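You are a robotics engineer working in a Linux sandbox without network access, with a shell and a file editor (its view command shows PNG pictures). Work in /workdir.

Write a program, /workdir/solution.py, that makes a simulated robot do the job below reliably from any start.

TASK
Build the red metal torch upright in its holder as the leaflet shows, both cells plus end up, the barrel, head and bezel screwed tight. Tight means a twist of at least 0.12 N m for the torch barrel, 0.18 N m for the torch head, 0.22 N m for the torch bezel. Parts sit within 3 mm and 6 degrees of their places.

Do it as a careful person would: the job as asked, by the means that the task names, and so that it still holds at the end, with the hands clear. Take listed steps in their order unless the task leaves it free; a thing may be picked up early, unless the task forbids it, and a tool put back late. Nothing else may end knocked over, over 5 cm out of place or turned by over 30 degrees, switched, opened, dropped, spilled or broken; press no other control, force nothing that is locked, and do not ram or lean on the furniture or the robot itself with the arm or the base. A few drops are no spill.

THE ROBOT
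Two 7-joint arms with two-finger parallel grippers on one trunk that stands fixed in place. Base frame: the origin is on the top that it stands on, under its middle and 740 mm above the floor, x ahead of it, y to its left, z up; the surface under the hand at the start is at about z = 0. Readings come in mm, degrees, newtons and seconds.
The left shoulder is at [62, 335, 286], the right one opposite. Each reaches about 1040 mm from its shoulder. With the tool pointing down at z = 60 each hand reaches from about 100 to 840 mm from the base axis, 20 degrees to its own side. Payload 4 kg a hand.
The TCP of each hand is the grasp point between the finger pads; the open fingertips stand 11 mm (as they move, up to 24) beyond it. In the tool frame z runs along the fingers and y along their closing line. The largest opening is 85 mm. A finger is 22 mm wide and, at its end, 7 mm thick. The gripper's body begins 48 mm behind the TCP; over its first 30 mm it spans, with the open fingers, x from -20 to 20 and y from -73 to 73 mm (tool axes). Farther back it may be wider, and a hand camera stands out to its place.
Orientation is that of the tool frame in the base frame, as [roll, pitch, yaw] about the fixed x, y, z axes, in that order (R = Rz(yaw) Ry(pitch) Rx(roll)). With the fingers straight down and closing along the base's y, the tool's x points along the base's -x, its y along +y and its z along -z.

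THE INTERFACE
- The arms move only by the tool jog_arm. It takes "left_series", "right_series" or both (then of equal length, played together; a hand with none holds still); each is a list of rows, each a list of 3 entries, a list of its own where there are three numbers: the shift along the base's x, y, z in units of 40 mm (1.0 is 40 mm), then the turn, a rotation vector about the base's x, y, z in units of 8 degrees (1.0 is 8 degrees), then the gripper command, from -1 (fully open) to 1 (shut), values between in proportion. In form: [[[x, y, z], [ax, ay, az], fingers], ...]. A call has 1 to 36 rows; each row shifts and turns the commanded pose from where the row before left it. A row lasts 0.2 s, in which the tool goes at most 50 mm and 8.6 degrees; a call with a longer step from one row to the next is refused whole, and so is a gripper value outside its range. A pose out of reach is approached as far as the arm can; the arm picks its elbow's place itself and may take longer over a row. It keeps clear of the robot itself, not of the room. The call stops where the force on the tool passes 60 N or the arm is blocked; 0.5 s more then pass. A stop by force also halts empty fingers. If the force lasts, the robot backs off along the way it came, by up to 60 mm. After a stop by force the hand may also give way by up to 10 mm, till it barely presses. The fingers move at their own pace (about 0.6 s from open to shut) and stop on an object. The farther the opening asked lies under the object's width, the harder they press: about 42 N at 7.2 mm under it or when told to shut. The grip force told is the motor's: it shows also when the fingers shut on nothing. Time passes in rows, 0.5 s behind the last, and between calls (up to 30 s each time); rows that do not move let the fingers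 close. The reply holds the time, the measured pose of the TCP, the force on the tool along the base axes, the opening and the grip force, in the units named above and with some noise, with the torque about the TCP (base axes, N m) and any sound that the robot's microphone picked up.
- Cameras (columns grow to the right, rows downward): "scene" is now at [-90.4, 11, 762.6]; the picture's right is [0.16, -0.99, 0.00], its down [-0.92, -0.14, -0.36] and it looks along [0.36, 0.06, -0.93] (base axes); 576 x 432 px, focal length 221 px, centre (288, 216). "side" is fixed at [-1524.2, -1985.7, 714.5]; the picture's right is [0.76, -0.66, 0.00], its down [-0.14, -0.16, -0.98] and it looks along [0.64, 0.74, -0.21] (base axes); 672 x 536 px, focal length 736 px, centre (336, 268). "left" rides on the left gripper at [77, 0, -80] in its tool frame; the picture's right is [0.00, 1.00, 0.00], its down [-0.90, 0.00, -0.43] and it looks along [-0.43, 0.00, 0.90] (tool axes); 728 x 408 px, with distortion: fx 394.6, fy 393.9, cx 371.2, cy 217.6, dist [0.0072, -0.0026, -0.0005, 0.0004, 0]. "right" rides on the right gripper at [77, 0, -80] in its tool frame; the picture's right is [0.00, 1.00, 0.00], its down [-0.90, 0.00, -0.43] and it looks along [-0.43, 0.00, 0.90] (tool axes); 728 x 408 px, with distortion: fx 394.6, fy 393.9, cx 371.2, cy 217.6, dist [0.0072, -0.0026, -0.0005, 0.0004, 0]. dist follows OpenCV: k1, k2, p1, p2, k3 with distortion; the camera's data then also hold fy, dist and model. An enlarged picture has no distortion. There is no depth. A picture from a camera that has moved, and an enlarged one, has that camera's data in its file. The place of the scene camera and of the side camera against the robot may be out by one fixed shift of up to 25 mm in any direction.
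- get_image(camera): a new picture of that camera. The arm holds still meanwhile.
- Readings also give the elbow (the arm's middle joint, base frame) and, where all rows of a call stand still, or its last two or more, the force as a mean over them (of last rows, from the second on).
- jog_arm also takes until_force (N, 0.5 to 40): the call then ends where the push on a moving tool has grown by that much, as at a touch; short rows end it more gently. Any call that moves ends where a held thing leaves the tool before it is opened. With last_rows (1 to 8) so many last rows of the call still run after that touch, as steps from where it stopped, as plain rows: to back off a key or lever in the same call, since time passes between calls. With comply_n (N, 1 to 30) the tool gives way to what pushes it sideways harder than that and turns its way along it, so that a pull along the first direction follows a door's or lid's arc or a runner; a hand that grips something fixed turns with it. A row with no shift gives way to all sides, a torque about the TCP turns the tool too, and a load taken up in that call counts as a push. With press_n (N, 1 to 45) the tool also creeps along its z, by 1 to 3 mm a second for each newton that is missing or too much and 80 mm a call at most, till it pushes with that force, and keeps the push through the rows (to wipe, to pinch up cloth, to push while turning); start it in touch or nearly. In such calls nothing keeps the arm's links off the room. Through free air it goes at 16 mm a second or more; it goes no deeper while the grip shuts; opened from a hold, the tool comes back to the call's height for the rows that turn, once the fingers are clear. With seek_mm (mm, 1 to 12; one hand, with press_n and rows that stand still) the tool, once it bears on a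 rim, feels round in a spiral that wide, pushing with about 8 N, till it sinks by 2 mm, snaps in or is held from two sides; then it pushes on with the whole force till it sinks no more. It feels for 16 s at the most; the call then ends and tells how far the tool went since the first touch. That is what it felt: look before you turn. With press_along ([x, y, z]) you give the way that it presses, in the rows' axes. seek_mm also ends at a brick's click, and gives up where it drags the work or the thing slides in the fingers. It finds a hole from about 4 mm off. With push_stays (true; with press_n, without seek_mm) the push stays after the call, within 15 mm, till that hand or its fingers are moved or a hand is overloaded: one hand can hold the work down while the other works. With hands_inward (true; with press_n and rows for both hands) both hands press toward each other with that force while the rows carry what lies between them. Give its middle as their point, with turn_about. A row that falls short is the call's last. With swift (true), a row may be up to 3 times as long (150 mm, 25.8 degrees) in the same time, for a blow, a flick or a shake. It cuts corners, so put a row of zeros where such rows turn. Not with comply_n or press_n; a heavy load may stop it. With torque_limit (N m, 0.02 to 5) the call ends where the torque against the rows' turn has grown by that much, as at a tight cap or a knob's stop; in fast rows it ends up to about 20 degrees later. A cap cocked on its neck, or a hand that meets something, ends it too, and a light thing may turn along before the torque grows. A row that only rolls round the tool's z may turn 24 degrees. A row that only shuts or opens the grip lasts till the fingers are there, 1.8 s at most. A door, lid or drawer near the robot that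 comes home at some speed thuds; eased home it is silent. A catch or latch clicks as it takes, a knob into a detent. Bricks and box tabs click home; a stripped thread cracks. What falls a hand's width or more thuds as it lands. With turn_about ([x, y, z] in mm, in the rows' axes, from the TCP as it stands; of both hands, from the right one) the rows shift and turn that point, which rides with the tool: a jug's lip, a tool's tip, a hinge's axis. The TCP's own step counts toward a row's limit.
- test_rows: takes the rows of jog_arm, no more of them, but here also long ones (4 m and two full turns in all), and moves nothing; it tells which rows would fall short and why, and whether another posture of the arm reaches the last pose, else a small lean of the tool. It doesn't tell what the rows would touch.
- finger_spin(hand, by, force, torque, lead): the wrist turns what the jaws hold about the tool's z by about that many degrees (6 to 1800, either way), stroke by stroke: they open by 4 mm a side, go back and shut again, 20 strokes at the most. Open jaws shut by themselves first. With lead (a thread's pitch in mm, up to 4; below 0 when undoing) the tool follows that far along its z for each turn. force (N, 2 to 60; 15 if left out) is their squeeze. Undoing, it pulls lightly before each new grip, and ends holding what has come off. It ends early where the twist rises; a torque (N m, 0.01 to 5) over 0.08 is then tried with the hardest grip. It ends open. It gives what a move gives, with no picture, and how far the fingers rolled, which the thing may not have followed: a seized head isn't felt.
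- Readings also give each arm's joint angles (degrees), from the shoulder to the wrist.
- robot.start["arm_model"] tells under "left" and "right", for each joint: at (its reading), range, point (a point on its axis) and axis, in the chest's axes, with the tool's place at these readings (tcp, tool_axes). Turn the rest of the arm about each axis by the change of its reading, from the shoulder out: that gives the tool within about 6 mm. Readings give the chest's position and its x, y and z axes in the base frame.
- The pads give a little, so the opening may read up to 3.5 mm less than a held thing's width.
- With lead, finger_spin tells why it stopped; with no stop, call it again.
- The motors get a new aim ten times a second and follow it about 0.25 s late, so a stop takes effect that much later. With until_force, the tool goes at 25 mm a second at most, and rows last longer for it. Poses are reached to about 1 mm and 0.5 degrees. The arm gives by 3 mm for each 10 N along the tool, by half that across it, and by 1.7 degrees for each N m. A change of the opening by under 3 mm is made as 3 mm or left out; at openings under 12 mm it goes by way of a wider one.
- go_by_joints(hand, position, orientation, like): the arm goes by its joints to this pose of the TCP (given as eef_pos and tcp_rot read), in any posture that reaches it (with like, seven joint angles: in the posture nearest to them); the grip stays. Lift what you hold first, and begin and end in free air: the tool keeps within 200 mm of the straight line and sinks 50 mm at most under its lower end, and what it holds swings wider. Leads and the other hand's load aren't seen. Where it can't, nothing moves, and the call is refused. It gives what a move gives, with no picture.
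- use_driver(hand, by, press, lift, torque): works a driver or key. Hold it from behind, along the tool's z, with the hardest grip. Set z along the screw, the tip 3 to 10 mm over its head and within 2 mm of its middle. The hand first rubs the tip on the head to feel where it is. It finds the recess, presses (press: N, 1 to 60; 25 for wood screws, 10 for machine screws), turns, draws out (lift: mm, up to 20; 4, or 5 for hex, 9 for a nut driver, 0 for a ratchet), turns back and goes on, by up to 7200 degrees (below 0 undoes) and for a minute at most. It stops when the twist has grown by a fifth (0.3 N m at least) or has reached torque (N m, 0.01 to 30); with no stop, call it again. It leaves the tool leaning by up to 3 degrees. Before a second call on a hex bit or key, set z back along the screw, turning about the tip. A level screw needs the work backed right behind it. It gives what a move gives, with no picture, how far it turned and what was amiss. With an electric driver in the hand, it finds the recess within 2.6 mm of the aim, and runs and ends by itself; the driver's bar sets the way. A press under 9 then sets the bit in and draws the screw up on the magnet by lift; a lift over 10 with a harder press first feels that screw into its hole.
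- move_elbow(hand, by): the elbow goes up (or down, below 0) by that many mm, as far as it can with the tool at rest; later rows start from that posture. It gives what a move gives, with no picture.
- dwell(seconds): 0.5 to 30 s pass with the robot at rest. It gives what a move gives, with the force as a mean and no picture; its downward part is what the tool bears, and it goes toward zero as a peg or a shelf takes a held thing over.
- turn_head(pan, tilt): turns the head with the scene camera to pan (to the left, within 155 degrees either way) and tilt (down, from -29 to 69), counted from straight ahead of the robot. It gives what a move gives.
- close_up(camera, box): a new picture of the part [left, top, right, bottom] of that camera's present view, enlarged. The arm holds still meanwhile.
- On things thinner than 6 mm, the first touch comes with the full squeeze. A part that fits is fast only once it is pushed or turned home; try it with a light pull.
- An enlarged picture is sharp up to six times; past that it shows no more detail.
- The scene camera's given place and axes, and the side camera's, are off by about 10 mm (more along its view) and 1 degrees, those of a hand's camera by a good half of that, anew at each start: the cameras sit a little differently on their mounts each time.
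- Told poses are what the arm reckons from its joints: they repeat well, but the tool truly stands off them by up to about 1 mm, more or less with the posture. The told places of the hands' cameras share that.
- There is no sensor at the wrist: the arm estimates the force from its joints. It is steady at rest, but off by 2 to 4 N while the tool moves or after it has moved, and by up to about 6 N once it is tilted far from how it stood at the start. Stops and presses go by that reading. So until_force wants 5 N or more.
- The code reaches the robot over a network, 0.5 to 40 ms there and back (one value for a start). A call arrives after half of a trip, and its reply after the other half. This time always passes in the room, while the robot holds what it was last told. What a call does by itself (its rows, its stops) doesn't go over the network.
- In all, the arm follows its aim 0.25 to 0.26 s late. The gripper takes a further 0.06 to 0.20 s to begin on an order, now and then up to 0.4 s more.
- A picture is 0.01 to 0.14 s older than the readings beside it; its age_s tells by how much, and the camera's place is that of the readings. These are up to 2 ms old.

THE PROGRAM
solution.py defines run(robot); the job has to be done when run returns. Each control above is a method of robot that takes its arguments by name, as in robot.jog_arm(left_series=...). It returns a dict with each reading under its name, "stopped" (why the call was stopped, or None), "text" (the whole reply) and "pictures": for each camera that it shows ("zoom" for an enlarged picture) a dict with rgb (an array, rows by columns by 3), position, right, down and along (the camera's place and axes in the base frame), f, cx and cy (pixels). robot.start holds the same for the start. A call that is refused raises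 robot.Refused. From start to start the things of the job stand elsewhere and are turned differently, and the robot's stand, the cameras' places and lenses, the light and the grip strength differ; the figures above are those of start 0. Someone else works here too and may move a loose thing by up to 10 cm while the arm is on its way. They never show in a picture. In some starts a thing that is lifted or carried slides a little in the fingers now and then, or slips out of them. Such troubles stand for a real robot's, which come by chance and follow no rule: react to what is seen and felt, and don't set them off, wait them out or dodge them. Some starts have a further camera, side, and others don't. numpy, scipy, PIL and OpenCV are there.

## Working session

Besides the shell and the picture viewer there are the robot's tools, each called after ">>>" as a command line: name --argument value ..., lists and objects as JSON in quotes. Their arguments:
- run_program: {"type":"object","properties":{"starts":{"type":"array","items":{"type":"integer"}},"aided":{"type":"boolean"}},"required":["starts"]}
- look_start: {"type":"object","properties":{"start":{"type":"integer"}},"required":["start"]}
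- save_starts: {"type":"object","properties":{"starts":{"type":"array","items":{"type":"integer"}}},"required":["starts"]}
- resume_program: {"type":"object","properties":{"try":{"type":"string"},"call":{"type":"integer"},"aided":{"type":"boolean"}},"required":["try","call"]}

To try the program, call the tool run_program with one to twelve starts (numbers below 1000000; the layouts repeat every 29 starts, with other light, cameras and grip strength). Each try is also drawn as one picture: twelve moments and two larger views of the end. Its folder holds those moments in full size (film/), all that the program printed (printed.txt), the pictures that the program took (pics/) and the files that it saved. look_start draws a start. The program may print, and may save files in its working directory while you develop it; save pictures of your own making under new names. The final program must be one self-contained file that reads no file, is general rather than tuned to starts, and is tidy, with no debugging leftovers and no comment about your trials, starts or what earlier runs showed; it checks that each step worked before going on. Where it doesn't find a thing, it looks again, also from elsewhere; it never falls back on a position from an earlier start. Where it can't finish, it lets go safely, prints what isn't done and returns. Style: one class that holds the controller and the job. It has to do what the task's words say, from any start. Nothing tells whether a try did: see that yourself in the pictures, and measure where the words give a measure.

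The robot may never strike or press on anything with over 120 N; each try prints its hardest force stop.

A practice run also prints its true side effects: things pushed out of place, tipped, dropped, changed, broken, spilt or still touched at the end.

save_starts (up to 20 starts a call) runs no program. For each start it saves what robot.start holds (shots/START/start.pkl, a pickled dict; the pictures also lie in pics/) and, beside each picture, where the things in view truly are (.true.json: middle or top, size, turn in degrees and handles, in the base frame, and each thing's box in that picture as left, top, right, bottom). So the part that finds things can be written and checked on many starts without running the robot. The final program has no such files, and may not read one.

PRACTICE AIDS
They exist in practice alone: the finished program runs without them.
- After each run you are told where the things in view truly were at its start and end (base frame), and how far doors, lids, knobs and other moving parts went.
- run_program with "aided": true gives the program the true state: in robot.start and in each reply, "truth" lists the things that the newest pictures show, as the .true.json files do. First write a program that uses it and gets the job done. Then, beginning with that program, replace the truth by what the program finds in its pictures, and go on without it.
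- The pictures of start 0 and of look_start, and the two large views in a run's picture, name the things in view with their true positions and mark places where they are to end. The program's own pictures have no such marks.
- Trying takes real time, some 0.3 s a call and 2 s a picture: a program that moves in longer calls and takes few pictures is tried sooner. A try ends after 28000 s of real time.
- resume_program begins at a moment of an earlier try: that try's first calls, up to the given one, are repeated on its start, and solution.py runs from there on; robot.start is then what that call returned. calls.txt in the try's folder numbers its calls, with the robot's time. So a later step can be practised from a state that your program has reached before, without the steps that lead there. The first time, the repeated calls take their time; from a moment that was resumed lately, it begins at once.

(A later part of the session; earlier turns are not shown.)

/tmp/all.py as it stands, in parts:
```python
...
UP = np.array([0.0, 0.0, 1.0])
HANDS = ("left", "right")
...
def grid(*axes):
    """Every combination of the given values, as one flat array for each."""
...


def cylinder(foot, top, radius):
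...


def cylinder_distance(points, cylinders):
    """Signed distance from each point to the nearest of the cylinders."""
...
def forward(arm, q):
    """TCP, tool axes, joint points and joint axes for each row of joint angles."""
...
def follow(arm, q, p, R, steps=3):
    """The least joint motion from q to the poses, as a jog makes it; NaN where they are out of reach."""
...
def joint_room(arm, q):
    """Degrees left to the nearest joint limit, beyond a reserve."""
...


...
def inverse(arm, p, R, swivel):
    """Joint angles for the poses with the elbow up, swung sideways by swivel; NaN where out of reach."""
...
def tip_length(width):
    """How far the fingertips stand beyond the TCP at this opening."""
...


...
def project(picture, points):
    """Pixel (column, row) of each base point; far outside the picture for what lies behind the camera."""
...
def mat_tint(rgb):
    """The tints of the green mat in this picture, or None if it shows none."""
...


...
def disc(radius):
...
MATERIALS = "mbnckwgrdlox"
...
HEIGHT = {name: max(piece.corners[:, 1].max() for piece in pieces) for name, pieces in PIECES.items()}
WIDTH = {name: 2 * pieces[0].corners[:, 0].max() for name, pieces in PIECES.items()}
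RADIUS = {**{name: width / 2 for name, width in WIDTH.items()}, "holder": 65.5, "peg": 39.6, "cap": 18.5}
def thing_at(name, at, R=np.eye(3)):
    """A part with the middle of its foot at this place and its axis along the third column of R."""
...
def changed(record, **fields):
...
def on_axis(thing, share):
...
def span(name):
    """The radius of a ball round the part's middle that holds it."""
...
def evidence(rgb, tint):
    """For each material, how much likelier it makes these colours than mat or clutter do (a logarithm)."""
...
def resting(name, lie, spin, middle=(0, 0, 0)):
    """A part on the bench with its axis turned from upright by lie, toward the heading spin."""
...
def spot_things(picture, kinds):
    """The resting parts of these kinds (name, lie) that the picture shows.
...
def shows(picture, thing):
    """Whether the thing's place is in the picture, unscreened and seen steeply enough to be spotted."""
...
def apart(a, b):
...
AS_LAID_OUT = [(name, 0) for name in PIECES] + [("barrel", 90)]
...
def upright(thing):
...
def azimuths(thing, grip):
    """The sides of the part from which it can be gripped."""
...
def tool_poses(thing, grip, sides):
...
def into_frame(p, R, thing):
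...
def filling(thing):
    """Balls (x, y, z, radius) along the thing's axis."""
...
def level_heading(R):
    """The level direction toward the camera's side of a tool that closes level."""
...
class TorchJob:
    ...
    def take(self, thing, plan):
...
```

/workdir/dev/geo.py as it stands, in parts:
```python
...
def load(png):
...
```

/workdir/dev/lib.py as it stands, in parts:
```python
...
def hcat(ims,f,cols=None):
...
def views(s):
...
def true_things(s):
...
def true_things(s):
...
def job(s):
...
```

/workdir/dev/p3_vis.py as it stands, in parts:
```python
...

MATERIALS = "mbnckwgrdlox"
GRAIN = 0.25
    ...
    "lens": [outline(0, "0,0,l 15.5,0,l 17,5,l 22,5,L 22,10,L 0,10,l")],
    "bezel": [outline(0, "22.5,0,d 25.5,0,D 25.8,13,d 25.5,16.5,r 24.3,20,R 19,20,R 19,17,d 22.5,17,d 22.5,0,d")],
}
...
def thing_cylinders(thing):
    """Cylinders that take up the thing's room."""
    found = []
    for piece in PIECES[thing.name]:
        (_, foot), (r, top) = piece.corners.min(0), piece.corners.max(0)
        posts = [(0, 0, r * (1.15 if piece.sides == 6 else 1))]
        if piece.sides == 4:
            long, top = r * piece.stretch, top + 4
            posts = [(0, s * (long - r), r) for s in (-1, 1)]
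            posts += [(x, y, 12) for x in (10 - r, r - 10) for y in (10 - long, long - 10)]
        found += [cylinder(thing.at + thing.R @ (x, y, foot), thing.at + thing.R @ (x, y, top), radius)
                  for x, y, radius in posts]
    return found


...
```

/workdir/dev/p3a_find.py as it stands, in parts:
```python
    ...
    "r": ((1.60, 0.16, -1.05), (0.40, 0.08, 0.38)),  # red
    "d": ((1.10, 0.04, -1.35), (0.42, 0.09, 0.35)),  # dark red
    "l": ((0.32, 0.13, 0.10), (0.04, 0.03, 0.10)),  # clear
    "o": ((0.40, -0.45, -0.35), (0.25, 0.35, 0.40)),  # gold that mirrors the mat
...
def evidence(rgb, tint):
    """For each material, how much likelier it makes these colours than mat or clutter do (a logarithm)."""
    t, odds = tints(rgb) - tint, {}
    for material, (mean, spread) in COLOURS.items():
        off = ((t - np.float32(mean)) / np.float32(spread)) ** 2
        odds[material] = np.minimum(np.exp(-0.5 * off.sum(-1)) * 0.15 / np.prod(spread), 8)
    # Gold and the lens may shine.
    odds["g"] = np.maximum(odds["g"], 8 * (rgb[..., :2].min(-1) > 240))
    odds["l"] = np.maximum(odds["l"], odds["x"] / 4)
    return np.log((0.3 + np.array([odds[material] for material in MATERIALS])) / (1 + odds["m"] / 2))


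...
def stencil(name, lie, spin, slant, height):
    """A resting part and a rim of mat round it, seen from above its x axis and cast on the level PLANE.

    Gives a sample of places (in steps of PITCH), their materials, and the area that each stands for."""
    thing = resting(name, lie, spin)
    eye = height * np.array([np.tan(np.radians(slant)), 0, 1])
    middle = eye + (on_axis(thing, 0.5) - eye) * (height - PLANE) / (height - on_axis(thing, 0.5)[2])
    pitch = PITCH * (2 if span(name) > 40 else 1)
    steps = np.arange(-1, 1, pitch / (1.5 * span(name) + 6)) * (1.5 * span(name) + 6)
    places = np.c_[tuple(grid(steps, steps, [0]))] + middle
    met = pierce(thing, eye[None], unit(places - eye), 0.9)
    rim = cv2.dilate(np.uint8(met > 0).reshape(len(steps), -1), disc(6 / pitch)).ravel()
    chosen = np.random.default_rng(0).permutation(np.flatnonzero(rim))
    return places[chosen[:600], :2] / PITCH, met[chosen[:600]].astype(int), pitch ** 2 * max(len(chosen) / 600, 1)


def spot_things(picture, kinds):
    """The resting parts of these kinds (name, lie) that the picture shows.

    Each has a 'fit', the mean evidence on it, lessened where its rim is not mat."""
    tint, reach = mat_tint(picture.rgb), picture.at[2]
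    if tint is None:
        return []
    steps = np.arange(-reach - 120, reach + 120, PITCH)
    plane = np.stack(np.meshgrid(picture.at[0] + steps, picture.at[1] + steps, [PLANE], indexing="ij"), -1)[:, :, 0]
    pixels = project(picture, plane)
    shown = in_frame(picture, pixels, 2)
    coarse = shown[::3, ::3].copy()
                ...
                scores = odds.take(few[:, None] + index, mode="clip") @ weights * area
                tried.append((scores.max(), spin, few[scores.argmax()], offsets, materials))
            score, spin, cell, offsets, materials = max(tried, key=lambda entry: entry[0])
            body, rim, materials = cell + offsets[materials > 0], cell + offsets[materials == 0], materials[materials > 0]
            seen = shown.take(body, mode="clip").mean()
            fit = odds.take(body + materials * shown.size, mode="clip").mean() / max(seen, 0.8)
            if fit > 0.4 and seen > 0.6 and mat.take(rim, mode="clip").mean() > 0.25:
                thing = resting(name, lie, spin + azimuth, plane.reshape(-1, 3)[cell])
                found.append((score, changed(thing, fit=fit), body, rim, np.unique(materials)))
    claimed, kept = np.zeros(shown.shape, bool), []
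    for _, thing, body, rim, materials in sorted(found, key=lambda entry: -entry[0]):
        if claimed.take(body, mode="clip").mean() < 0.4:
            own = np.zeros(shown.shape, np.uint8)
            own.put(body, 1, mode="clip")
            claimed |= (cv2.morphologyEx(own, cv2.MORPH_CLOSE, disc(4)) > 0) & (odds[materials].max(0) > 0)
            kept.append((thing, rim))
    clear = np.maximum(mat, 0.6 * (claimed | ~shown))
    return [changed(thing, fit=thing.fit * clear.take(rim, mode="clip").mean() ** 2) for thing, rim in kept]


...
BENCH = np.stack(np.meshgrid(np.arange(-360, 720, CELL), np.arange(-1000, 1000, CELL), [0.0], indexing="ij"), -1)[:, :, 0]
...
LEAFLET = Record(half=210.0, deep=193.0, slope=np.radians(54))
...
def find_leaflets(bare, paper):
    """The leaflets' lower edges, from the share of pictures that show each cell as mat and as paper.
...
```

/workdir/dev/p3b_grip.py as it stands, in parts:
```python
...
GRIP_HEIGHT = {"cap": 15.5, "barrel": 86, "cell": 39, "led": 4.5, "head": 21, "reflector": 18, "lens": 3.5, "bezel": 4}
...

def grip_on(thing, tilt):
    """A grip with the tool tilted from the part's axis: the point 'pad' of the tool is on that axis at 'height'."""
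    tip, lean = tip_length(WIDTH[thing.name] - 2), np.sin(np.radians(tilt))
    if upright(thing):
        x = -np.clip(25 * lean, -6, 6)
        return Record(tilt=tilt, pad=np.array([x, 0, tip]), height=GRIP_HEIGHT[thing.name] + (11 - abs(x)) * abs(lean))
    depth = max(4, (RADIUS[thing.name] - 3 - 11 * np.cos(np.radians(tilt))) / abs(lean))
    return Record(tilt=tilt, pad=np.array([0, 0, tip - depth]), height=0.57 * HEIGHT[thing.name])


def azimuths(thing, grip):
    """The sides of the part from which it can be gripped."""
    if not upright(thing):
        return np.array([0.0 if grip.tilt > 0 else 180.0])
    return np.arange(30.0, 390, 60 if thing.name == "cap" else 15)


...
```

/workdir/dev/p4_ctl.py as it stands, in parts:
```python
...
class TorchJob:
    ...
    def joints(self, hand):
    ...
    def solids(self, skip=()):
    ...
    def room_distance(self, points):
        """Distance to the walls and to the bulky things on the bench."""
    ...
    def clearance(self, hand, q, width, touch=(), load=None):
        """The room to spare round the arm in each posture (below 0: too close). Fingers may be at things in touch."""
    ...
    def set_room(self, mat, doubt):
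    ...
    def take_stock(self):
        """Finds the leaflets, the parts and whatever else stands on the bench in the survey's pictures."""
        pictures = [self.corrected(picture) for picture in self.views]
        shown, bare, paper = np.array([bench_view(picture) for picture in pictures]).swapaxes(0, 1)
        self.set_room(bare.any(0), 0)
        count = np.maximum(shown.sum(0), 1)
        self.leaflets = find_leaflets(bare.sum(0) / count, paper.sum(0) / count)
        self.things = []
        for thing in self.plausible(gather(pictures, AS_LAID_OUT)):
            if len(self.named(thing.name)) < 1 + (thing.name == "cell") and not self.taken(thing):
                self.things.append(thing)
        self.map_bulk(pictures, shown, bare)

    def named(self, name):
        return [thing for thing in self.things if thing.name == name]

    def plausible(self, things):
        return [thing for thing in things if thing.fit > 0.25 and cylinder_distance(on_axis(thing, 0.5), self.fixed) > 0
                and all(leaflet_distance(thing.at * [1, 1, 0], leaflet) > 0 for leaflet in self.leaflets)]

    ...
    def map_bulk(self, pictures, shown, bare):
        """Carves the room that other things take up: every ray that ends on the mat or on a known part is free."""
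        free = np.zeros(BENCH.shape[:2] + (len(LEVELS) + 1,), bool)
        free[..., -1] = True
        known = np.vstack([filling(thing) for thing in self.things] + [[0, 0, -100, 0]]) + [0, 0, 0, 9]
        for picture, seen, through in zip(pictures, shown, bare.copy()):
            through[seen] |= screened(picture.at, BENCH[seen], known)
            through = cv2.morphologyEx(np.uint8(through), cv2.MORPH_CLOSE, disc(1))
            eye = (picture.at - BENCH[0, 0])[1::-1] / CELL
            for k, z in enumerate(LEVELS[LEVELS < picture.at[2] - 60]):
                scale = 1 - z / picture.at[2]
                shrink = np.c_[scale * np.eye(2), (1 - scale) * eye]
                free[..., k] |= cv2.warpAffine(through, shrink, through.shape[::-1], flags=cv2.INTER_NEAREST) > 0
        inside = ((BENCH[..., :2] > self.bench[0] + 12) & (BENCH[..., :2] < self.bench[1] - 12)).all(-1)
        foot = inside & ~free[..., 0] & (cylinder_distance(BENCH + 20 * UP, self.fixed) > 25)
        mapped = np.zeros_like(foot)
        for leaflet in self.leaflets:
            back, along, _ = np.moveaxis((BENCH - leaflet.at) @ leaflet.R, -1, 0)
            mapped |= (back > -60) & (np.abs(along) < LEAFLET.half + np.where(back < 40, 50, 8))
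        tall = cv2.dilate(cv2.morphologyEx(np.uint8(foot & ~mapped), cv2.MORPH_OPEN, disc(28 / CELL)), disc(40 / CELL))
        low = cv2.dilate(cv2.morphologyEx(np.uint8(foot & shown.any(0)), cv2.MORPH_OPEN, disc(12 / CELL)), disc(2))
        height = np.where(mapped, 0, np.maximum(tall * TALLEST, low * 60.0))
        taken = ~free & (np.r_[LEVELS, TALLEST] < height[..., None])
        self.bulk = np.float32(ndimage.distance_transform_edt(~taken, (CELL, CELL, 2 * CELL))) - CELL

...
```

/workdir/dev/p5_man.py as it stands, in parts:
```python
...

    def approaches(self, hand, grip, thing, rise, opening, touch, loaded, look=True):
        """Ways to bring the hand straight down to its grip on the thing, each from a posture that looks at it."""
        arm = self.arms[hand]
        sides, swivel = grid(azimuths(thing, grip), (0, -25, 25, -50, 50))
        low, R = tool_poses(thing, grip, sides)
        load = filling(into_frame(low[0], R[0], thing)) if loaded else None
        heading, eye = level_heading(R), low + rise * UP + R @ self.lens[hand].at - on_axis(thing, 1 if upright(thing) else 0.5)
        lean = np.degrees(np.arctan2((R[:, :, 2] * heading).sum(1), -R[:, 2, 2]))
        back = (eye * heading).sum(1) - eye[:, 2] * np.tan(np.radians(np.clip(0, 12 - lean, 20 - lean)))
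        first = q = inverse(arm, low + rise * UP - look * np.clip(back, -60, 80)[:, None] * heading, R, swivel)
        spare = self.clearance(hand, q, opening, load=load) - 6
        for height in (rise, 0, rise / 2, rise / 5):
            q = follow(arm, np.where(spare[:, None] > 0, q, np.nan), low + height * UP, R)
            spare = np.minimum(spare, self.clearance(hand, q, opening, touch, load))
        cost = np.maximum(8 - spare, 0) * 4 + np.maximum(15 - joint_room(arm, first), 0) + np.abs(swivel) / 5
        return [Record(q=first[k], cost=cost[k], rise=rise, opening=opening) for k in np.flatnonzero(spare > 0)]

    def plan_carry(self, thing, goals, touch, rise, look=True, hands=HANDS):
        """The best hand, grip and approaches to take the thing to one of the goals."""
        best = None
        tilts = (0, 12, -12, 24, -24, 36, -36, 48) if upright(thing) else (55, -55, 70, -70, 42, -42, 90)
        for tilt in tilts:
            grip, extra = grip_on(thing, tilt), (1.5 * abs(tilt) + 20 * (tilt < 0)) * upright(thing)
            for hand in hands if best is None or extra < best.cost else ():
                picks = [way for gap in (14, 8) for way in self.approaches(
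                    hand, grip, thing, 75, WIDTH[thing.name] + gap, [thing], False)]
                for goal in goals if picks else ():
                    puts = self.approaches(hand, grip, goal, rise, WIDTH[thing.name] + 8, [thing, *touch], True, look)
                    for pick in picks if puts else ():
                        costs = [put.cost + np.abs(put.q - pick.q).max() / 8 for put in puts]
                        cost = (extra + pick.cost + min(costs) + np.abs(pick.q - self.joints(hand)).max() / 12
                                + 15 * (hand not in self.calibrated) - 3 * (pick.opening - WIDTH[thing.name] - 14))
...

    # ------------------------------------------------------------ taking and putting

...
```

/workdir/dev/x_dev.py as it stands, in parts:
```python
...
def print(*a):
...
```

View /tmp/a.png

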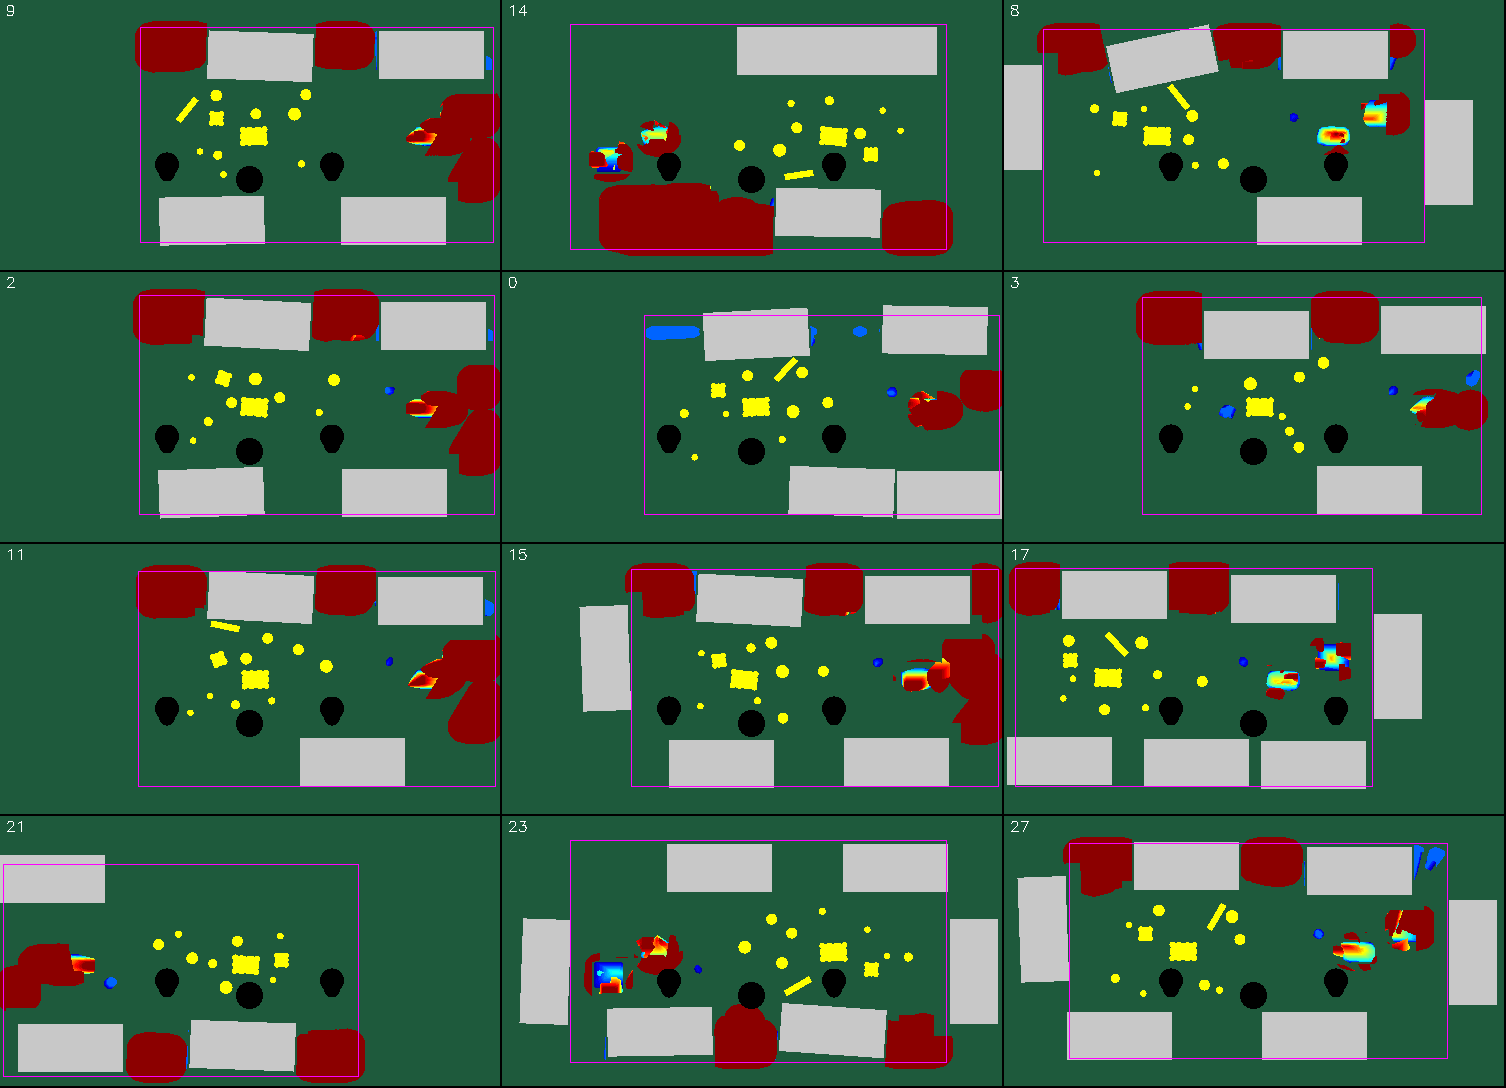

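```bash
cd /workdir; python3 - <<'E'
s=open('dev/p3a_find.py').read()
s=s.replace('''    rim = cv2.dilate(np.uint8(met > 0).reshape(len(steps), -1), disc(6 / pitch)).ravel()
    chosen = np.random.default_rng(0).permutation(np.flatnonzero(rim))
''','''    away = pitch * ndimage.distance_transform_edt(met.reshape(len(steps), -1) == 0).ravel()
    chosen = np.random.default_rng(0).permutation(np.flatnonzero((away == 0) | (np.abs(away - 5.2) < 3)))
''').replace("(1.5 * span(name) + 6)","(1.5 * span(name) + 8)")
s=s.replace('''            claimed |= (cv2.morphologyEx(own, cv2.MORPH_CLOSE, disc(4)) > 0) & (odds[materials].max(0) > 0)
            kept.append((thing, rim))
    clear = np.maximum(mat, 0.6 * (claimed | ~shown))
    return [changed(thing, fit=thing.fit * clear.take(rim, mode="clip").mean() ** 2) for thing, rim in kept]
''','''            alike = odds[materials].max(0) > 0.3
            claimed |= (cv2.morphologyEx(own, cv2.MORPH_CLOSE, disc(4)) > 0) & alike
            kept.append((thing, rim[(alike | ~shown).take(rim, mode="clip")], len(rim)))
    return [changed(thing, fit=thing.fit * (1 - (1 - 0.6 * claimed.take(beyond, mode="clip")).sum() / count) ** 2)
            for thing, beyond, count in kept]
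''').replace("lessened where its rim is not mat","lessened where its colours go on beyond it")
open('dev/p3a_find.py','w').write(s)
s=open('dev/p4_ctl.py').read()
s=s.replace('''        self.set_room(bare.any(0), 0)
        count = np.maximum(shown.sum(0), 1)
        self.leaflets = find_leaflets(bare.sum(0) / count, paper.sum(0) / count)
''','''        self.set_room(bare.any(0), 0)
        count = np.maximum(shown.sum(0), 1)
        self.leaflets = [leaflet for leaflet in find_leaflets(bare.sum(0) / count, paper.sum(0) / count)
                         if self.on_bench(leaflet.at + 40 * leaflet.R[:, 0], 0)]
        backs = [(leaflet.at + LEAFLET.deep * leaflet.R[:, 0])[:2] for leaflet in self.leaflets]
        self.bench = np.percentile(np.vstack([self.bench, *backs]), [0, 100], axis=0)
''')
s=s.replace('''    def named(self''','''    def on_bench(self, points, margin):
        return ((points[..., :2] > self.bench[0] + margin) & (points[..., :2] < self.bench[1] - margin)).all(-1)

    def named(self''')
s=s.replace('''        inside = ((BENCH[..., :2] > self.bench[0] + 12) & (BENCH[..., :2] < self.bench[1] - 12)).all(-1)
        foot = inside & ~free''','''        foot = self.on_bench(BENCH, 12) & ~free''')
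s=s.replace("if thing.fit > 0.25 and cylinder_distance","if thing.fit > 0.3 and self.on_bench(thing.at, 0)\n                and cylinder_distance")
open('dev/p4_ctl.py','w').write(s)
E
python3 /tmp/d2.py | cut -c1-190
```

```text
9 12s 11 refl 1.6 peg 1.5 lens 1.3 cell 1.3 cap 1.3 beze 1.3 cell 1.2 led 1.2 head 1.0 hold 0.8 barr 0.8 | rest 
     [([400.0, -728.0], 0, 0.83), ([396.0, -40.0], -2, 0.8)] [([396.0, -40.0], -2.0)]
14 8s 11 lens 1.7 refl 1.6 cell 1.5 cell 1.4 peg 1.3 cap 1.3 beze 1.3 led 1.3 barr 0.9 head 0.8 hold 0.6 | rest peg 0.6 refl 0.3
     [([-36.0, -308.0], 179, 0.82)] []
8 8s 11 refl 1.8 cell 1.5 peg 1.5 cell 1.4 lens 1.3 cap 1.3 led 1.1 beze 0.9 hold 0.8 barr 0.8 head 0.8 | rest refl 0.4
     [([400.0, -328.0], 0, 0.74), ([388.0, 344.0], 12, 0.61)] [([386.0, 340.0], 10.0)]
2 6s 11 lens 1.7 refl 1.4 cell 1.4 peg 1.4 cap 1.3 cell 1.1 head 1.0 led 0.9 beze 0.9 hold 0.6 barr 0.5 | rest cell 0.4
     [([412.0, -28.0], -3, 0.8), ([404.0, -736.0], 0, 0.73)] [([408.0, -30.0], -2.0)]
0 6s 11 lens 1.6 refl 1.5 cell 1.4 cap 1.2 peg 1.2 beze 1.2 cell 1.1 led 1.1 hold 1.1 barr 0.8 head 0.6 | rest 
     [([388.0, -732.0], -1, 0.81), ([372.0, -24.0], 3, 0.69)] [([375.0, -30.0], 2.0)]
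3 6s 10 lens 1.7 refl 1.6 cell 1.3 led 1.2 cell 1.1 cap 1.0 hold 0.9 beze 0.8 head 0.6 peg 0.5 | rest 
     [([388.0, -720.0], 0, 0.82), ([368.0, -12.0], 0, 0.81)] [([370.0, -14.0], 0.0)]
11 6s 11 refl 1.6 cell 1.5 peg 1.4 lens 1.3 cell 1.2 hold 1.1 cap 1.1 led 1.0 beze 0.9 head 0.6 barr 0.6 | rest 
     [([392.0, -724.0], 0, 0.87), ([408.0, -40.0], -3, 0.65)] [([410.0, -36.0], -3.0)]
15 6s 11 lens 1.6 cell 1.4 refl 1.3 cell 1.3 led 1.3 beze 1.1 peg 1.1 cap 1.1 hold 0.8 head 0.7 barr 0.5 | rest 
     [([396.0, -664.0], 0, 0.94), ([396.0, 12.0], -3, 0.73)] [([398.0, 7.0], -2.0)]
17 7s 11 **peg 1.5 lens 1.4 refl 1.4 cell 1.4 cell 1.2 led 1.2 cap 1.1 beze 1.1 barr 1.0 head 0.9 hold 0.9 | rest refl 0.3
     [([400.0, -120.0], 0, 0.9), ([416.0, 556.0], 0, 0.83)] [([398.0, -120.0], 0.0)]
21 6s 11 refl 1.8 lens 1.8 cell 1.4 cap 1.3 cell 1.2 led 1.2 beze 1.1 peg 1.0 hold 0.8 head 0.8 barr 0.7 | rest 
     [([-112.0, 716.0], 180, 0.85), ([-104.0, 24.0], 178, 0.63)] []
23 7s 11 lens 1.7 refl 1.7 cell 1.5 cell 1.5 peg 1.4 led 1.3 beze 1.2 cap 1.2 barr 1.0 hold 1.0 head 0.8 | rest 
     [([-44.0, -332.0], 176, 0.81), ([-48.0, 368.0], -179, 0.65)] []
27 7s 11 refl 1.5 cell 1.5 peg 1.4 cap 1.3 cell 1.3 lens 1.3 led 1.1 beze 1.1 head 0.9 barr 0.9 hold 0.9 | rest cell 0.4
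     [([400.0, -424.0], 0, 0.93), ([420.0, 268.0], 0, 0.76)] [([418.0, 266.0], 0.0)]
```

```bash
cd /workdir; cat > /tmp/e.py <<'E'
exec(open('dev/lib.py').read())
T=[t for t in true_things(3) if t.name=='barrel'][0]; ims=[]
for p in views(3):
    if not shows(p,T): continue
    print([(t.name,round(float(t.fit),2),round(apart(t,T))) for t in spot_things(p,AS_LAID_OUT) if apart(t,T)<50],[(t.name,round(float(t.fit),2),round(apart(t,T))) for t in spot_things(p,[('barrel',0)])])
    u=project(p,on_axis(T,.5)); k=70; M=np.c_[np.eye(2)*150/k,150-u*150/k]
    ims.append(cv2.warpAffine(p.rgb,M,(300,300)))
    e=evidence(ims[-1],mat_tint(p.rgb)); ims.append(np.uint8(np.clip(np.stack([e[MATERIALS.index(c)] for c in 'rdx'],-1),0,2)*127))
hcat(ims,'/tmp/a.png',6)
E
python3 /tmp/e.py
```

```text
[('peg', 0.52, 8)] []
[('peg', 0.59, 13)] []
[('peg', 0.6, 3)] []
[('peg', 0.63, 2)] []
```

View /tmp/a.png

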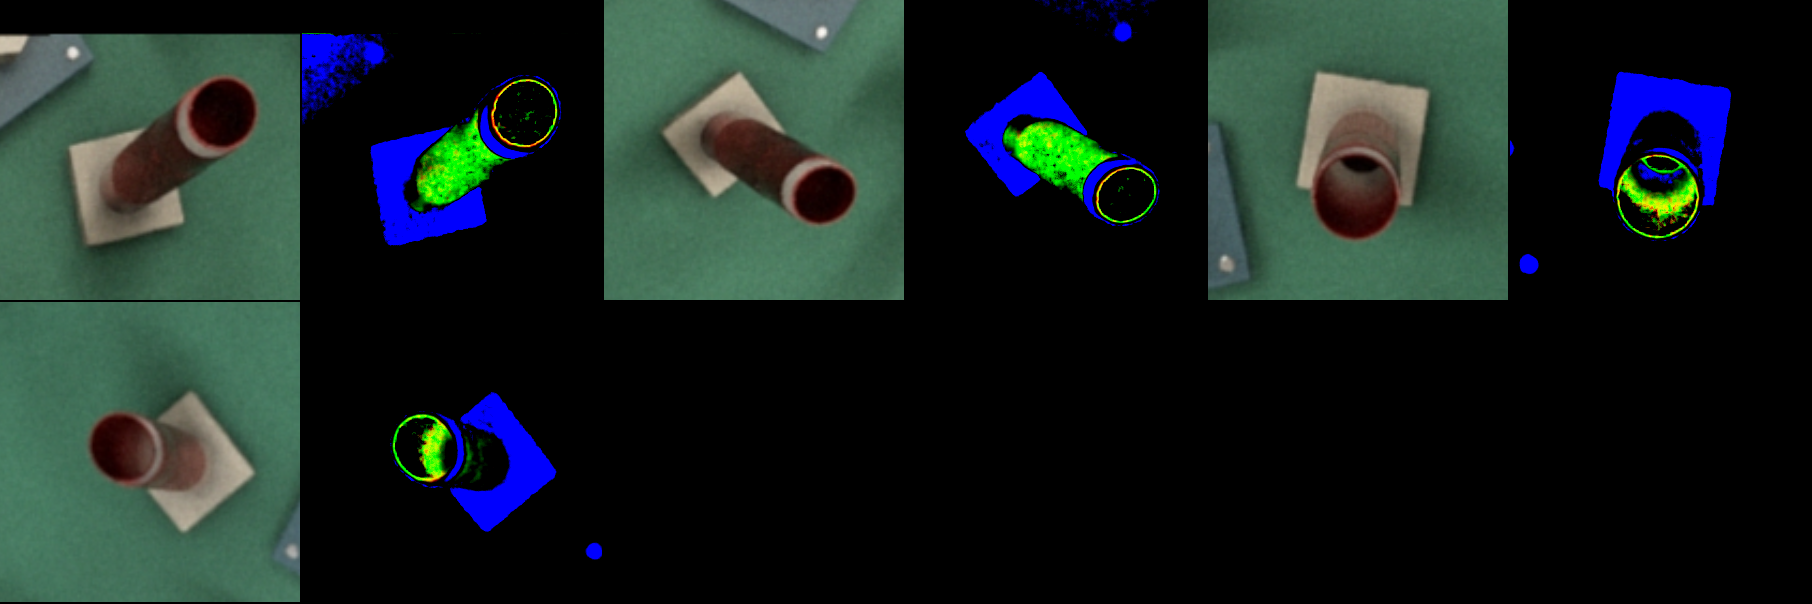

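```bash
cd /workdir; python3 - <<'E'
s=open('dev/p3a_find.py').read()
s=s.replace('''    "d": ((1.10, 0.04, -1.35), (0.42, 0.09, 0.35)),  # dark red
''','')
s=s.replace("    # Gold and the lens may shine.\n","    # Red metal may mirror or lie in deep shade; gold and the lens may shine.\n    odds[\"r\"] = np.maximum(odds[\"r\"], 5 * ((t[..., 0] > 0.62) & (np.abs(t[..., 1] - 0.13) < 0.19)))\n")
open('dev/p3a_find.py','w').write(s)
s=open('dev/p3_vis.py').read()
s=s.replace('"mbnckwgrdlox"','"mbnckwgrlox"').replace("22.5,0,d 25.5,0,D 25.8,13,d 25.5,16.5,r 24.3,20,R 19,20,R 19,17,d 22.5,17,d 22.5,0,d","22.5,0,r 25.5,0,R 25.8,13,r 25.5,16.5,r 24.3,20,R 19,20,R 19,17,r 22.5,17,r 22.5,0,r")
open('dev/p3_vis.py','w').write(s)
s=open('dev/p4_ctl.py').read()
s=s.replace('''                self.things.append(thing)
        self.map_bulk''','''                self.things.append(thing)
        for barrel in self.named("barrel"):
            if upright(barrel) and any(apart(barrel, peg) < 22 for peg in self.named("peg")):
                barrel.at[2] = 8
        self.map_bulk''')
open('dev/p4_ctl.py','w').write(s)
E
python3 /tmp/d2.py | grep -v '^  ' | cut -c1-190
```

```text
9 14s 11 refl 1.6 peg 1.5 beze 1.4 lens 1.3 cell 1.3 cap 1.3 cell 1.2 led 1.2 head 1.0 hold 0.8 barr 0.7 | rest 
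14 9s 11 lens 1.7 refl 1.6 cell 1.5 cell 1.4 beze 1.4 peg 1.3 cap 1.3 led 1.3 barr 0.9 head 0.8 hold 0.6 | rest peg 0.6 refl 0.3
8 8s 11 refl 1.8 cell 1.5 peg 1.5 cell 1.4 lens 1.3 cap 1.3 beze 1.2 led 1.1 hold 0.8 head 0.8 barr 0.7 | rest refl 0.4
2 7s 11 lens 1.7 refl 1.4 cell 1.4 peg 1.4 cap 1.3 beze 1.2 cell 1.1 head 1.0 led 0.9 barr 0.7 hold 0.6 | rest cell 0.4
0 6s 11 lens 1.6 refl 1.5 cell 1.4 cap 1.2 peg 1.2 beze 1.2 cell 1.1 led 1.1 hold 1.1 barr 0.7 head 0.6 | rest 
3 7s 11 lens 1.7 refl 1.6 cell 1.3 led 1.2 cell 1.1 beze 1.0 cap 1.0 hold 0.9 head 0.6 peg 0.4 barr 0.3 | rest 
11 7s 11 refl 1.6 cell 1.5 peg 1.4 lens 1.3 cell 1.2 hold 1.1 cap 1.1 led 1.0 beze 0.9 head 0.6 barr 0.6 | rest 
15 6s 11 lens 1.6 cell 1.4 refl 1.3 cell 1.3 led 1.3 beze 1.2 cap 1.1 peg 0.9 hold 0.8 head 0.7 barr 0.5 | rest barr 0.4
17 8s 11 **peg 1.5 lens 1.4 refl 1.4 cell 1.4 cell 1.2 led 1.2 cap 1.1 beze 1.1 barr 1.0 head 0.9 hold 0.9 | rest refl 0.3
21 6s 11 refl 1.8 lens 1.8 cell 1.4 cap 1.3 cell 1.2 beze 1.2 led 1.2 peg 1.0 hold 0.8 head 0.8 barr 0.7 | rest 
23 8s 11 lens 1.7 refl 1.7 cell 1.5 cell 1.5 peg 1.4 led 1.3 beze 1.2 cap 1.2 hold 1.0 barr 1.0 head 0.8 | rest 
27 8s 11 refl 1.5 cell 1.5 peg 1.4 cap 1.3 beze 1.3 cell 1.3 lens 1.3 led 1.1 head 0.9 hold 0.9 barr 0.8 | rest cell 0.4
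```

```bash
cd /workdir; python3 - <<'E'
s=open('dev/p3a_find.py').read()
s=s.replace("body, rim, np.unique(materials)))","body, rim, np.bincount(materials) / len(body)))")
s=s.replace("for _, thing, body, rim, materials in sorted","for _, thing, body, rim, shares in sorted")
s=s.replace('''            alike = odds[materials].max(0) > 0.3
            claimed |= (cv2.morphologyEx(own, cv2.MORPH_CLOSE, disc(4)) > 0) & alike
''','''            claimed |= (cv2.morphologyEx(own, cv2.MORPH_CLOSE, disc(4)) > 0) & (odds[np.flatnonzero(shares)].max(0) > 0)
            alike = odds[np.flatnonzero(shares > 0.25)].max(0) > 0.3
''')
open('dev/p3a_find.py','w').write(s)
E
python3 /tmp/d2.py | grep -v '^  ' | sed 's/\(refl\|cell\|lens\|cap\|led\|beze\|head\) 1\.. //g'
cat > /tmp/p.py <<'E'
exec(open('dev/lib.py').read())
J=pickle.load(open('/tmp/J.pkl','rb'))
def pjob(s):
    j=job(s); vars(j).update(pickle.loads(pickle.dumps(J[s]))); j.bulk=np.float32(j.bulk); j.state=dict(j.state)
    for h in HANDS: j.state[h+'_joint angles']=[0,-8,0,32,0,95,0]
    return j
E
```

```text
9 14s 11 peg 1.5 barr 0.8 hold 0.8 | rest 
14 8s 11 peg 1.3 barr 0.9 head 0.8 hold 0.6 | rest peg 0.6 refl 0.3
8 8s 11 peg 1.5 barr 0.8 hold 0.8 head 0.8 | rest refl 0.4
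2 6s 11 peg 1.4 barr 0.8 hold 0.6 | rest cell 0.4
0 6s 11 peg 1.2 hold 1.1 barr 0.9 head 0.6 | rest 
3 6s 11 hold 0.9 head 0.6 barr 0.6 peg 0.4 | rest 
11 6s 11 peg 1.4 hold 1.1 barr 1.0 beze 0.9 head 0.6 | rest 
15 6s 11 peg 0.9 hold 0.8 barr 0.8 head 0.7 | rest barr 0.4 barr 0.3
17 7s 11 **peg 1.5 barr 1.0 head 0.9 hold 0.9 | rest refl 0.3
21 6s 11 peg 1.0 barr 1.0 hold 0.8 head 0.8 | rest 
23 7s 11 peg 1.4 barr 1.0 hold 1.0 head 0.8 | rest 
27 7s 11 peg 1.4 head 0.9 barr 0.9 hold 0.9 | rest cell 0.4
```

```bash
cd /workdir; python3 - <<'E'
s=open('dev/p3b_grip.py').read()
a=s.index('def grip_on'); b=s.index('def azimuths')
s=s[:a]+'''def grips_on(thing):
    """Grips, best first, with the tool tilted from the part's axis; the tool's point 'pad' is on that axis at 'height'."""
    tip, grips = tip_length(WIDTH[thing.name] - 2), []
    if upright(thing):
        for tilt in (0, 12, 24, 36, 48, -12, -24, -36):
            lean = np.sin(np.radians(tilt))
            x = -np.clip(25 * lean, -6, 6)
            grips.append(Record(tilt=tilt, pad=np.array([x, 0, tip]), cost=1.5 * abs(tilt) + 20 * (tilt < 0),
                                height=GRIP_HEIGHT[thing.name] + (11 - abs(x)) * abs(lean)))
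    else:
        for tilt, share, floor in zip(*grid((40, 55, 70, 90, 110, 130, -55, -70, -90, -110), (0.6, 0.75, 0.4), (3, 8))):
            lean, level = np.abs([np.sin(np.radians(tilt)), np.cos(np.radians(tilt))])
            depth = max(4, (WIDTH[thing.name] / 2 - floor - 11 * level) / lean)
            grips.append(Record(tilt=tilt, pad=np.array([0, 0, tip - depth]), height=share * HEIGHT[thing.name],
                                cost=abs(abs(tilt) - 55) / 2 + 10 * (tilt < 0) + 200 * abs(share - 0.6) + 6 * floor))
    return sorted(grips, key=lambda grip: grip.cost)


'''+s[b:]
open('dev/p3b_grip.py','w').write(s)
s=open('dev/p5_man.py').read()
a=s.index('    def plan_carry'); b=s.index('    # ------------------------------------------------------------ taking')
s=s[:a]+'''    def plan_carry(self, thing, goals, touch=()):
        """The best hand, grip and approaches to take the thing to one of the goals, on what is in touch or on the bench."""
        best, width = None, WIDTH[thing.name]
        for grip in grips_on(thing):
            for hand in HANDS if best is None or grip.cost + 20 < best.cost else ():
                picks = next(filter(None, (self.approaches(hand, grip, thing, 75, width + gap, [thing], False)
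                                           for gap in (14, 7))), [])
                for goal in goals if picks else ():
                    rise = max([on_axis(t, 1)[2] - goal.at[2] for t in touch] + [10]) + 28
                    puts = self.approaches(hand, grip, goal, min(rise, 75), width + 7, [thing, *touch], True, bool(touch))
                    for pick in picks if puts else ():
                        costs = [put.cost + np.abs(put.q - pick.q).max() / 8 for put in puts]
                        cost = (grip.cost + pick.cost + min(costs) + np.abs(pick.q - self.joints(hand)).max() / 12
                                + 3 * (width + 14 - pick.opening) + getattr(goal, "cost", 0))
                        if best is None or cost < best.cost:
                            best = Record(cost=cost, hand=hand, grip=grip, pick=pick, goal=goal,
                                          puts=[puts[k] for k in np.argsort(costs)])
                    if puts:
                        break
        return best

    def free_places(self, thing, room):
        """Places on the bench with this much room round them, well apart, the handiest for the work first."""
        places = BENCH[::4, ::4].reshape(-1, 3)
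        places = places[self.on_bench(places, room + 30) & (places[:, 0] > 0) & (places[:, 0] < 440)]
        near = np.minimum(cylinder_distance(places + 5 * UP, self.solids([thing]) + self.fixed),
                          self.room_distance(places + 5 * UP) - 25)
        shoulders = np.array([arm.shoulder[:2] for arm in self.arms.values()])
        awkward = [np.maximum(np.abs(np.linalg.norm(points[..., None, :2] - shoulders, axis=-1) - 460) - 120, 0)
                   for points in (places, self.holder.at)]
        cost = ((awkward[0] + awkward[1]).min(1) + np.linalg.norm(places - self.holder.at, axis=1) / 5
                - np.minimum(near, room + 40) + np.maximum(150 - cylinder_distance(places, self.fixed), 0))
        chosen = []
        for place in places[near > room][np.argsort(cost[near > room])]:
            if len(chosen) < 8 and all(np.linalg.norm(place - other) > 70 for other in chosen):
                chosen.append(place)
        return chosen

    def plan_halfway(self, thing, seat, touch):
        """A carry that leaves the thing on the bench where it is easier to take on from."""
        name, others = thing.name, self.things
        stands = [resting(name, 0, 0, place) for place in self.free_places(thing, RADIUS[name] + 25)]
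        try:
            self.things = [other for other in others if other is not thing]
            stands = [stand for stand in stands if self.plan_carry(stand, [seat], touch)][:4]
        finally:
            self.things = others
        plan = self.plan_carry(thing, stands)
        if plan is None and not upright(thing):
            lies = [resting(name, 90, spin, place) for place in self.free_places(thing, span(name) + 15)[:3]
                    for spin in range(0, 360, 45)]
            plan = self.plan_carry(thing, [lie for lie in lies if self.plan_carry(lie, stands[:2])][:6])
        return plan

'''+s[b:]
open('dev/p5_man.py','w').write(s)
E
cat >> /tmp/p.py <<'E'
SEAT=[('cap',8),('barrel',33),('cell',108),('cell',108),('led',142),('head',138),('reflector',160),('lens',177),('bezel',172)]
def simulate(s,j):
    j.holder=j.named('holder')[0]; j.holder.R=np.eye(3); stack=[j.holder]; o=[]; t0=time.time()
    for n,z in SEAT:
        t=[t for t in j.named(n) if not any(t is u for u in stack)][0]; seat=thing_at(n,j.holder.at+z*UP); d=n[:4]+':'
        for k in range(3):
            plan=j.plan_carry(t,[seat],stack) if upright(t) else None
            if plan: d+='%s%d(%d)'%(plan.hand[0],plan.grip.tilt,plan.cost); break
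            plan=j.plan_halfway(t,seat,stack)
            if not plan: d+='FAIL'; break
            d+='%s%d/%d(%d)%s>'%(plan.hand[0],plan.grip.tilt,plan.grip.height,plan.cost,'' if upright(plan.goal) else 'LIE'); t.at,t.R=plan.goal.at,plan.goal.R
        t.at,t.R=seat.at-(60*UP if n=='cell' else 0),seat.R; stack.append(t); o.append(d)
    print(s,'%.0fs'%(time.time()-t0),' '.join(o),flush=True)
if __name__=='__main__' and len(sys.argv)>1:
  for s in (DATA if sys.argv[1]=='all' else map(int,sys.argv[1:])): simulate(s,pjob(s))
E
python3 /tmp/p.py all
```

```text
9 5s cap:r0(19) barr:l70/69(49)>l0(9) cell:r0(39) cell:r12(37) led:l24(49) head:r0(8) refl:l12(35) lens:l0(9) beze:l0(9)
14 36s cap:l36(66) barr:l-110/87(105)LIE>r55/69(51)>r36(78) cell:r-24(76) cell:r-24(76) led:r36(78) head:r36(78) refl:r36(79) lens:r36(81) beze:r36(82)
8 14s cap:l24(63) barr:r90/69(87)>l24(67) cell:l24(59) cell:l24(63) led:l36(84) head:l24(65) refl:l36(85) lens:l36(79) beze:l24(66)
2 11s cap:r0(13) barr:l70/46(178)>l0(8) cell:l36(76) cell:r0(10) led:l36(66) head:l0(13) refl:r0(33) lens:l0(12) beze:l0(9)
0 6s cap:r36(68) barr:l55/69(56)>l0(7) cell:r0(8) cell:r24(50) led:l0(22) head:l0(9) refl:l24(46) lens:r0(9) beze:l0(9)
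3 2s cap:l0(10) barr:r0(8) cell:r24(46) cell:r0(10) led:l0(8) head:l0(24) refl:l0(8) lens:l0(10) beze:l0(10)
11 8s cap:FAIL barr:l55/69(43)>l0(9) cell:r0(9) cell:r48(89) led:l24(58) head:l0(9) refl:l0(8) lens:l0(9) beze:l0(12)
15 50s cap:r0(8) barr:FAIL cell:r0(8) cell:r24(58) led:FAIL head:l0(8) refl:l0(28) lens:l0(12) beze:l0(9)
17 6s cap:l24(59) barr:l90/69(104)>l0(9) cell:l0(9) cell:l0(9) led:l36(76) head:l0(9) refl:l0(17) lens:l24(62) beze:l0(16)
21 32s cap:r24(51) barr:l-110/87(165)LIE>l55/69(41)>l0(8) cell:l0(8) cell:l12(33) led:r0(12) head:r24(48) refl:l0(15) lens:r0(14) beze:r24(75)
23 38s cap:r36(91) barr:l-110/69(88)LIE>l55/69(38)>r36(77) cell:r-24(77) cell:r-24(77) led:r36(77) head:r36(80) refl:r36(78) lens:l36(73) beze:r36(80)
27 11s cap:l24(77) barr:r70/69(50)>l24(62) cell:l24(63) cell:l36(90) led:r36(83) head:l24(59) refl:l24(68) lens:l24(60) beze:l24(60)
```

```bash
cd /workdir; python3 - <<'E'
s=open('dev/p3_vis.py').read()
s=s.replace('''        posts = [(0, 0, r * (1.15 if piece.sides == 6 else 1))]
        if piece.sides == 4:
            long, top = r * piece.stretch, top + 4
            posts = [(0, s * (long - r), r) for s in (-1, 1)]
            posts += [(x, y, 12) for x in (10 - r, r - 10) for y in (10 - long, long - 10)]
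        found += [cylinder(thing.at + thing.R @ (x, y, foot), thing.at + thing.R @ (x, y, top), radius)
                  for x, y, radius in posts]
''','''        posts = [(0, 0, top, r * (1.15 if piece.sides == 6 else 1))]
        if piece.sides == 4:
            long, bolts = r * piece.stretch, 4 * (thing.name == "holder")
            posts = [(0, s * (long - r), top, r) for s in (-1, 1)]
            posts += [(x, y, top + bolts, 11) for x in (10 - r, r - 10) for y in (10 - long, long - 10)]
        found += [cylinder(thing.at + thing.R @ (x, y, foot), thing.at + thing.R @ (x, y, z), radius)
                  for x, y, z, radius in posts]
''')
open('dev/p3_vis.py','w').write(s)
s=open('dev/p5_man.py').read()
a=s.index('    def approaches'); b=s.index('    def plan_carry')
s=s[:a]+'''    def descent_room(self, hand, q, low, R, hover, opening, touch, load):
        """The room to spare as the hand goes from each posture to hover above low, and then straight down."""
        arm = self.arms[hand]
        spare, over = np.full(len(q), 1e3), low + hover[:, None] * UP
        start = forward(arm, np.nan_to_num(q))[0]
        for p, carrying in ((over, load), (low, None), ((low + over) / 2, None), ((start + over) / 2, load),
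                            ((3 * low + over) / 4, None), ((start + 3 * over) / 4, load)):
            q = follow(arm, np.where(spare[:, None] > 0, q, np.nan), p, R)
            spare = np.minimum(spare, self.clearance(hand, q, opening, touch, carrying))
        return spare

    def approaches(self, hand, grip, thing, hovers, opening, touch, look=True):
        """Ways to bring the hand down to its grip on the thing, each from a posture that looks at it."""
        arm = self.arms[hand]
        sides, swivel, hover = grid(azimuths(thing, grip), (0, -25, 25, -50, 50), hovers)
        low, R = tool_poses(thing, grip, sides)
        load, heading = filling(into_frame(low[0], R[0], thing)), level_heading(R)
        high = low + (max(hovers) + 15) * UP
        eye = high + R @ self.lens[hand].at - on_axis(thing, 1 if upright(thing) else 0.5)
        lean = np.degrees(np.arctan2((R[:, :, 2] * heading).sum(1), -R[:, 2, 2]))
        back = (eye * heading).sum(1) - eye[:, 2] * np.tan(np.radians(np.clip(0, 12 - lean, 20 - lean)))
        q = inverse(arm, high - look * np.clip(back, -60, 80)[:, None] * heading, R, swivel)
        spare = self.clearance(hand, q, opening, touch[:1], load) - 4
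        keep = spare > 0
        q, swivel, hover = q[keep], swivel[keep], hover[keep]
        if not len(q):
            return []
        spare = np.minimum(spare[keep], self.descent_room(hand, q, low[keep], R[keep], hover, opening, touch, load))
        cost = (np.maximum(8 - spare, 0) * 4 + np.maximum(15 - joint_room(arm, q), 0) + np.abs(swivel) / 5
                + (max(hovers) - hover) / 4)
        return [Record(q=q[k], cost=cost[k], hover=hover[k], opening=opening) for k in np.flatnonzero(spare > 0)]

'''+s[b:]
s=s.replace('''self.approaches(hand, grip, thing, 75, width + gap, [thing], False)
                                           for gap in (14, 7))), [])''','''self.approaches(hand, grip, thing, lifts, width + gap, [thing])
                                           for gap in (14, 7))), [])''')
s=s.replace('''        best, width = None, WIDTH[thing.name]
''','''        best, width, lifts = None, WIDTH[thing.name], (60,) if thing.at[2] > 4 and upright(thing) else (60, 20)
''')
s=s.replace('''                    rise = max([on_axis(t, 1)[2] - goal.at[2] for t in touch] + [10]) + 28
                    puts = self.approaches(hand, grip, goal, min(rise, 75), width + 7, [thing, *touch], True, bool(touch))
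''','''                    hover = max([on_axis(t, 1)[2] - goal.at[2] for t in touch], default=25) + 12
                    puts = self.approaches(hand, grip, goal, [hover], width + 7, [thing, *touch], bool(touch))
''')
open('dev/p5_man.py','w').write(s)
E
python3 /tmp/p.py 11 15 21 2
```

```text
11 10s cap:r36(87) barr:l55/69(43)>l0(9) cell:r0(9) cell:r36(78) led:l24(58) head:l0(9) refl:l0(8) lens:l0(9) beze:l0(12)
15 13s cap:r0(8) barr:r55/69(107)>r0(7) cell:r0(8) cell:r24(56) led:l48(104) head:l0(8) refl:l0(35) lens:l0(12) beze:l0(9)
21 39s cap:r24(51) barr:l-110/69(137)LIE>l55/69(41)>l0(8) cell:l0(8) cell:l12(33) led:r0(12) head:r12(44) refl:l0(15) lens:r0(15) beze:r24(75)
2 14s cap:r0(13) barr:l70/46(178)>l0(9) cell:l36(76) cell:r0(10) led:l24(62) head:l0(13) refl:r0(33) lens:l0(12) beze:l0(9)
```

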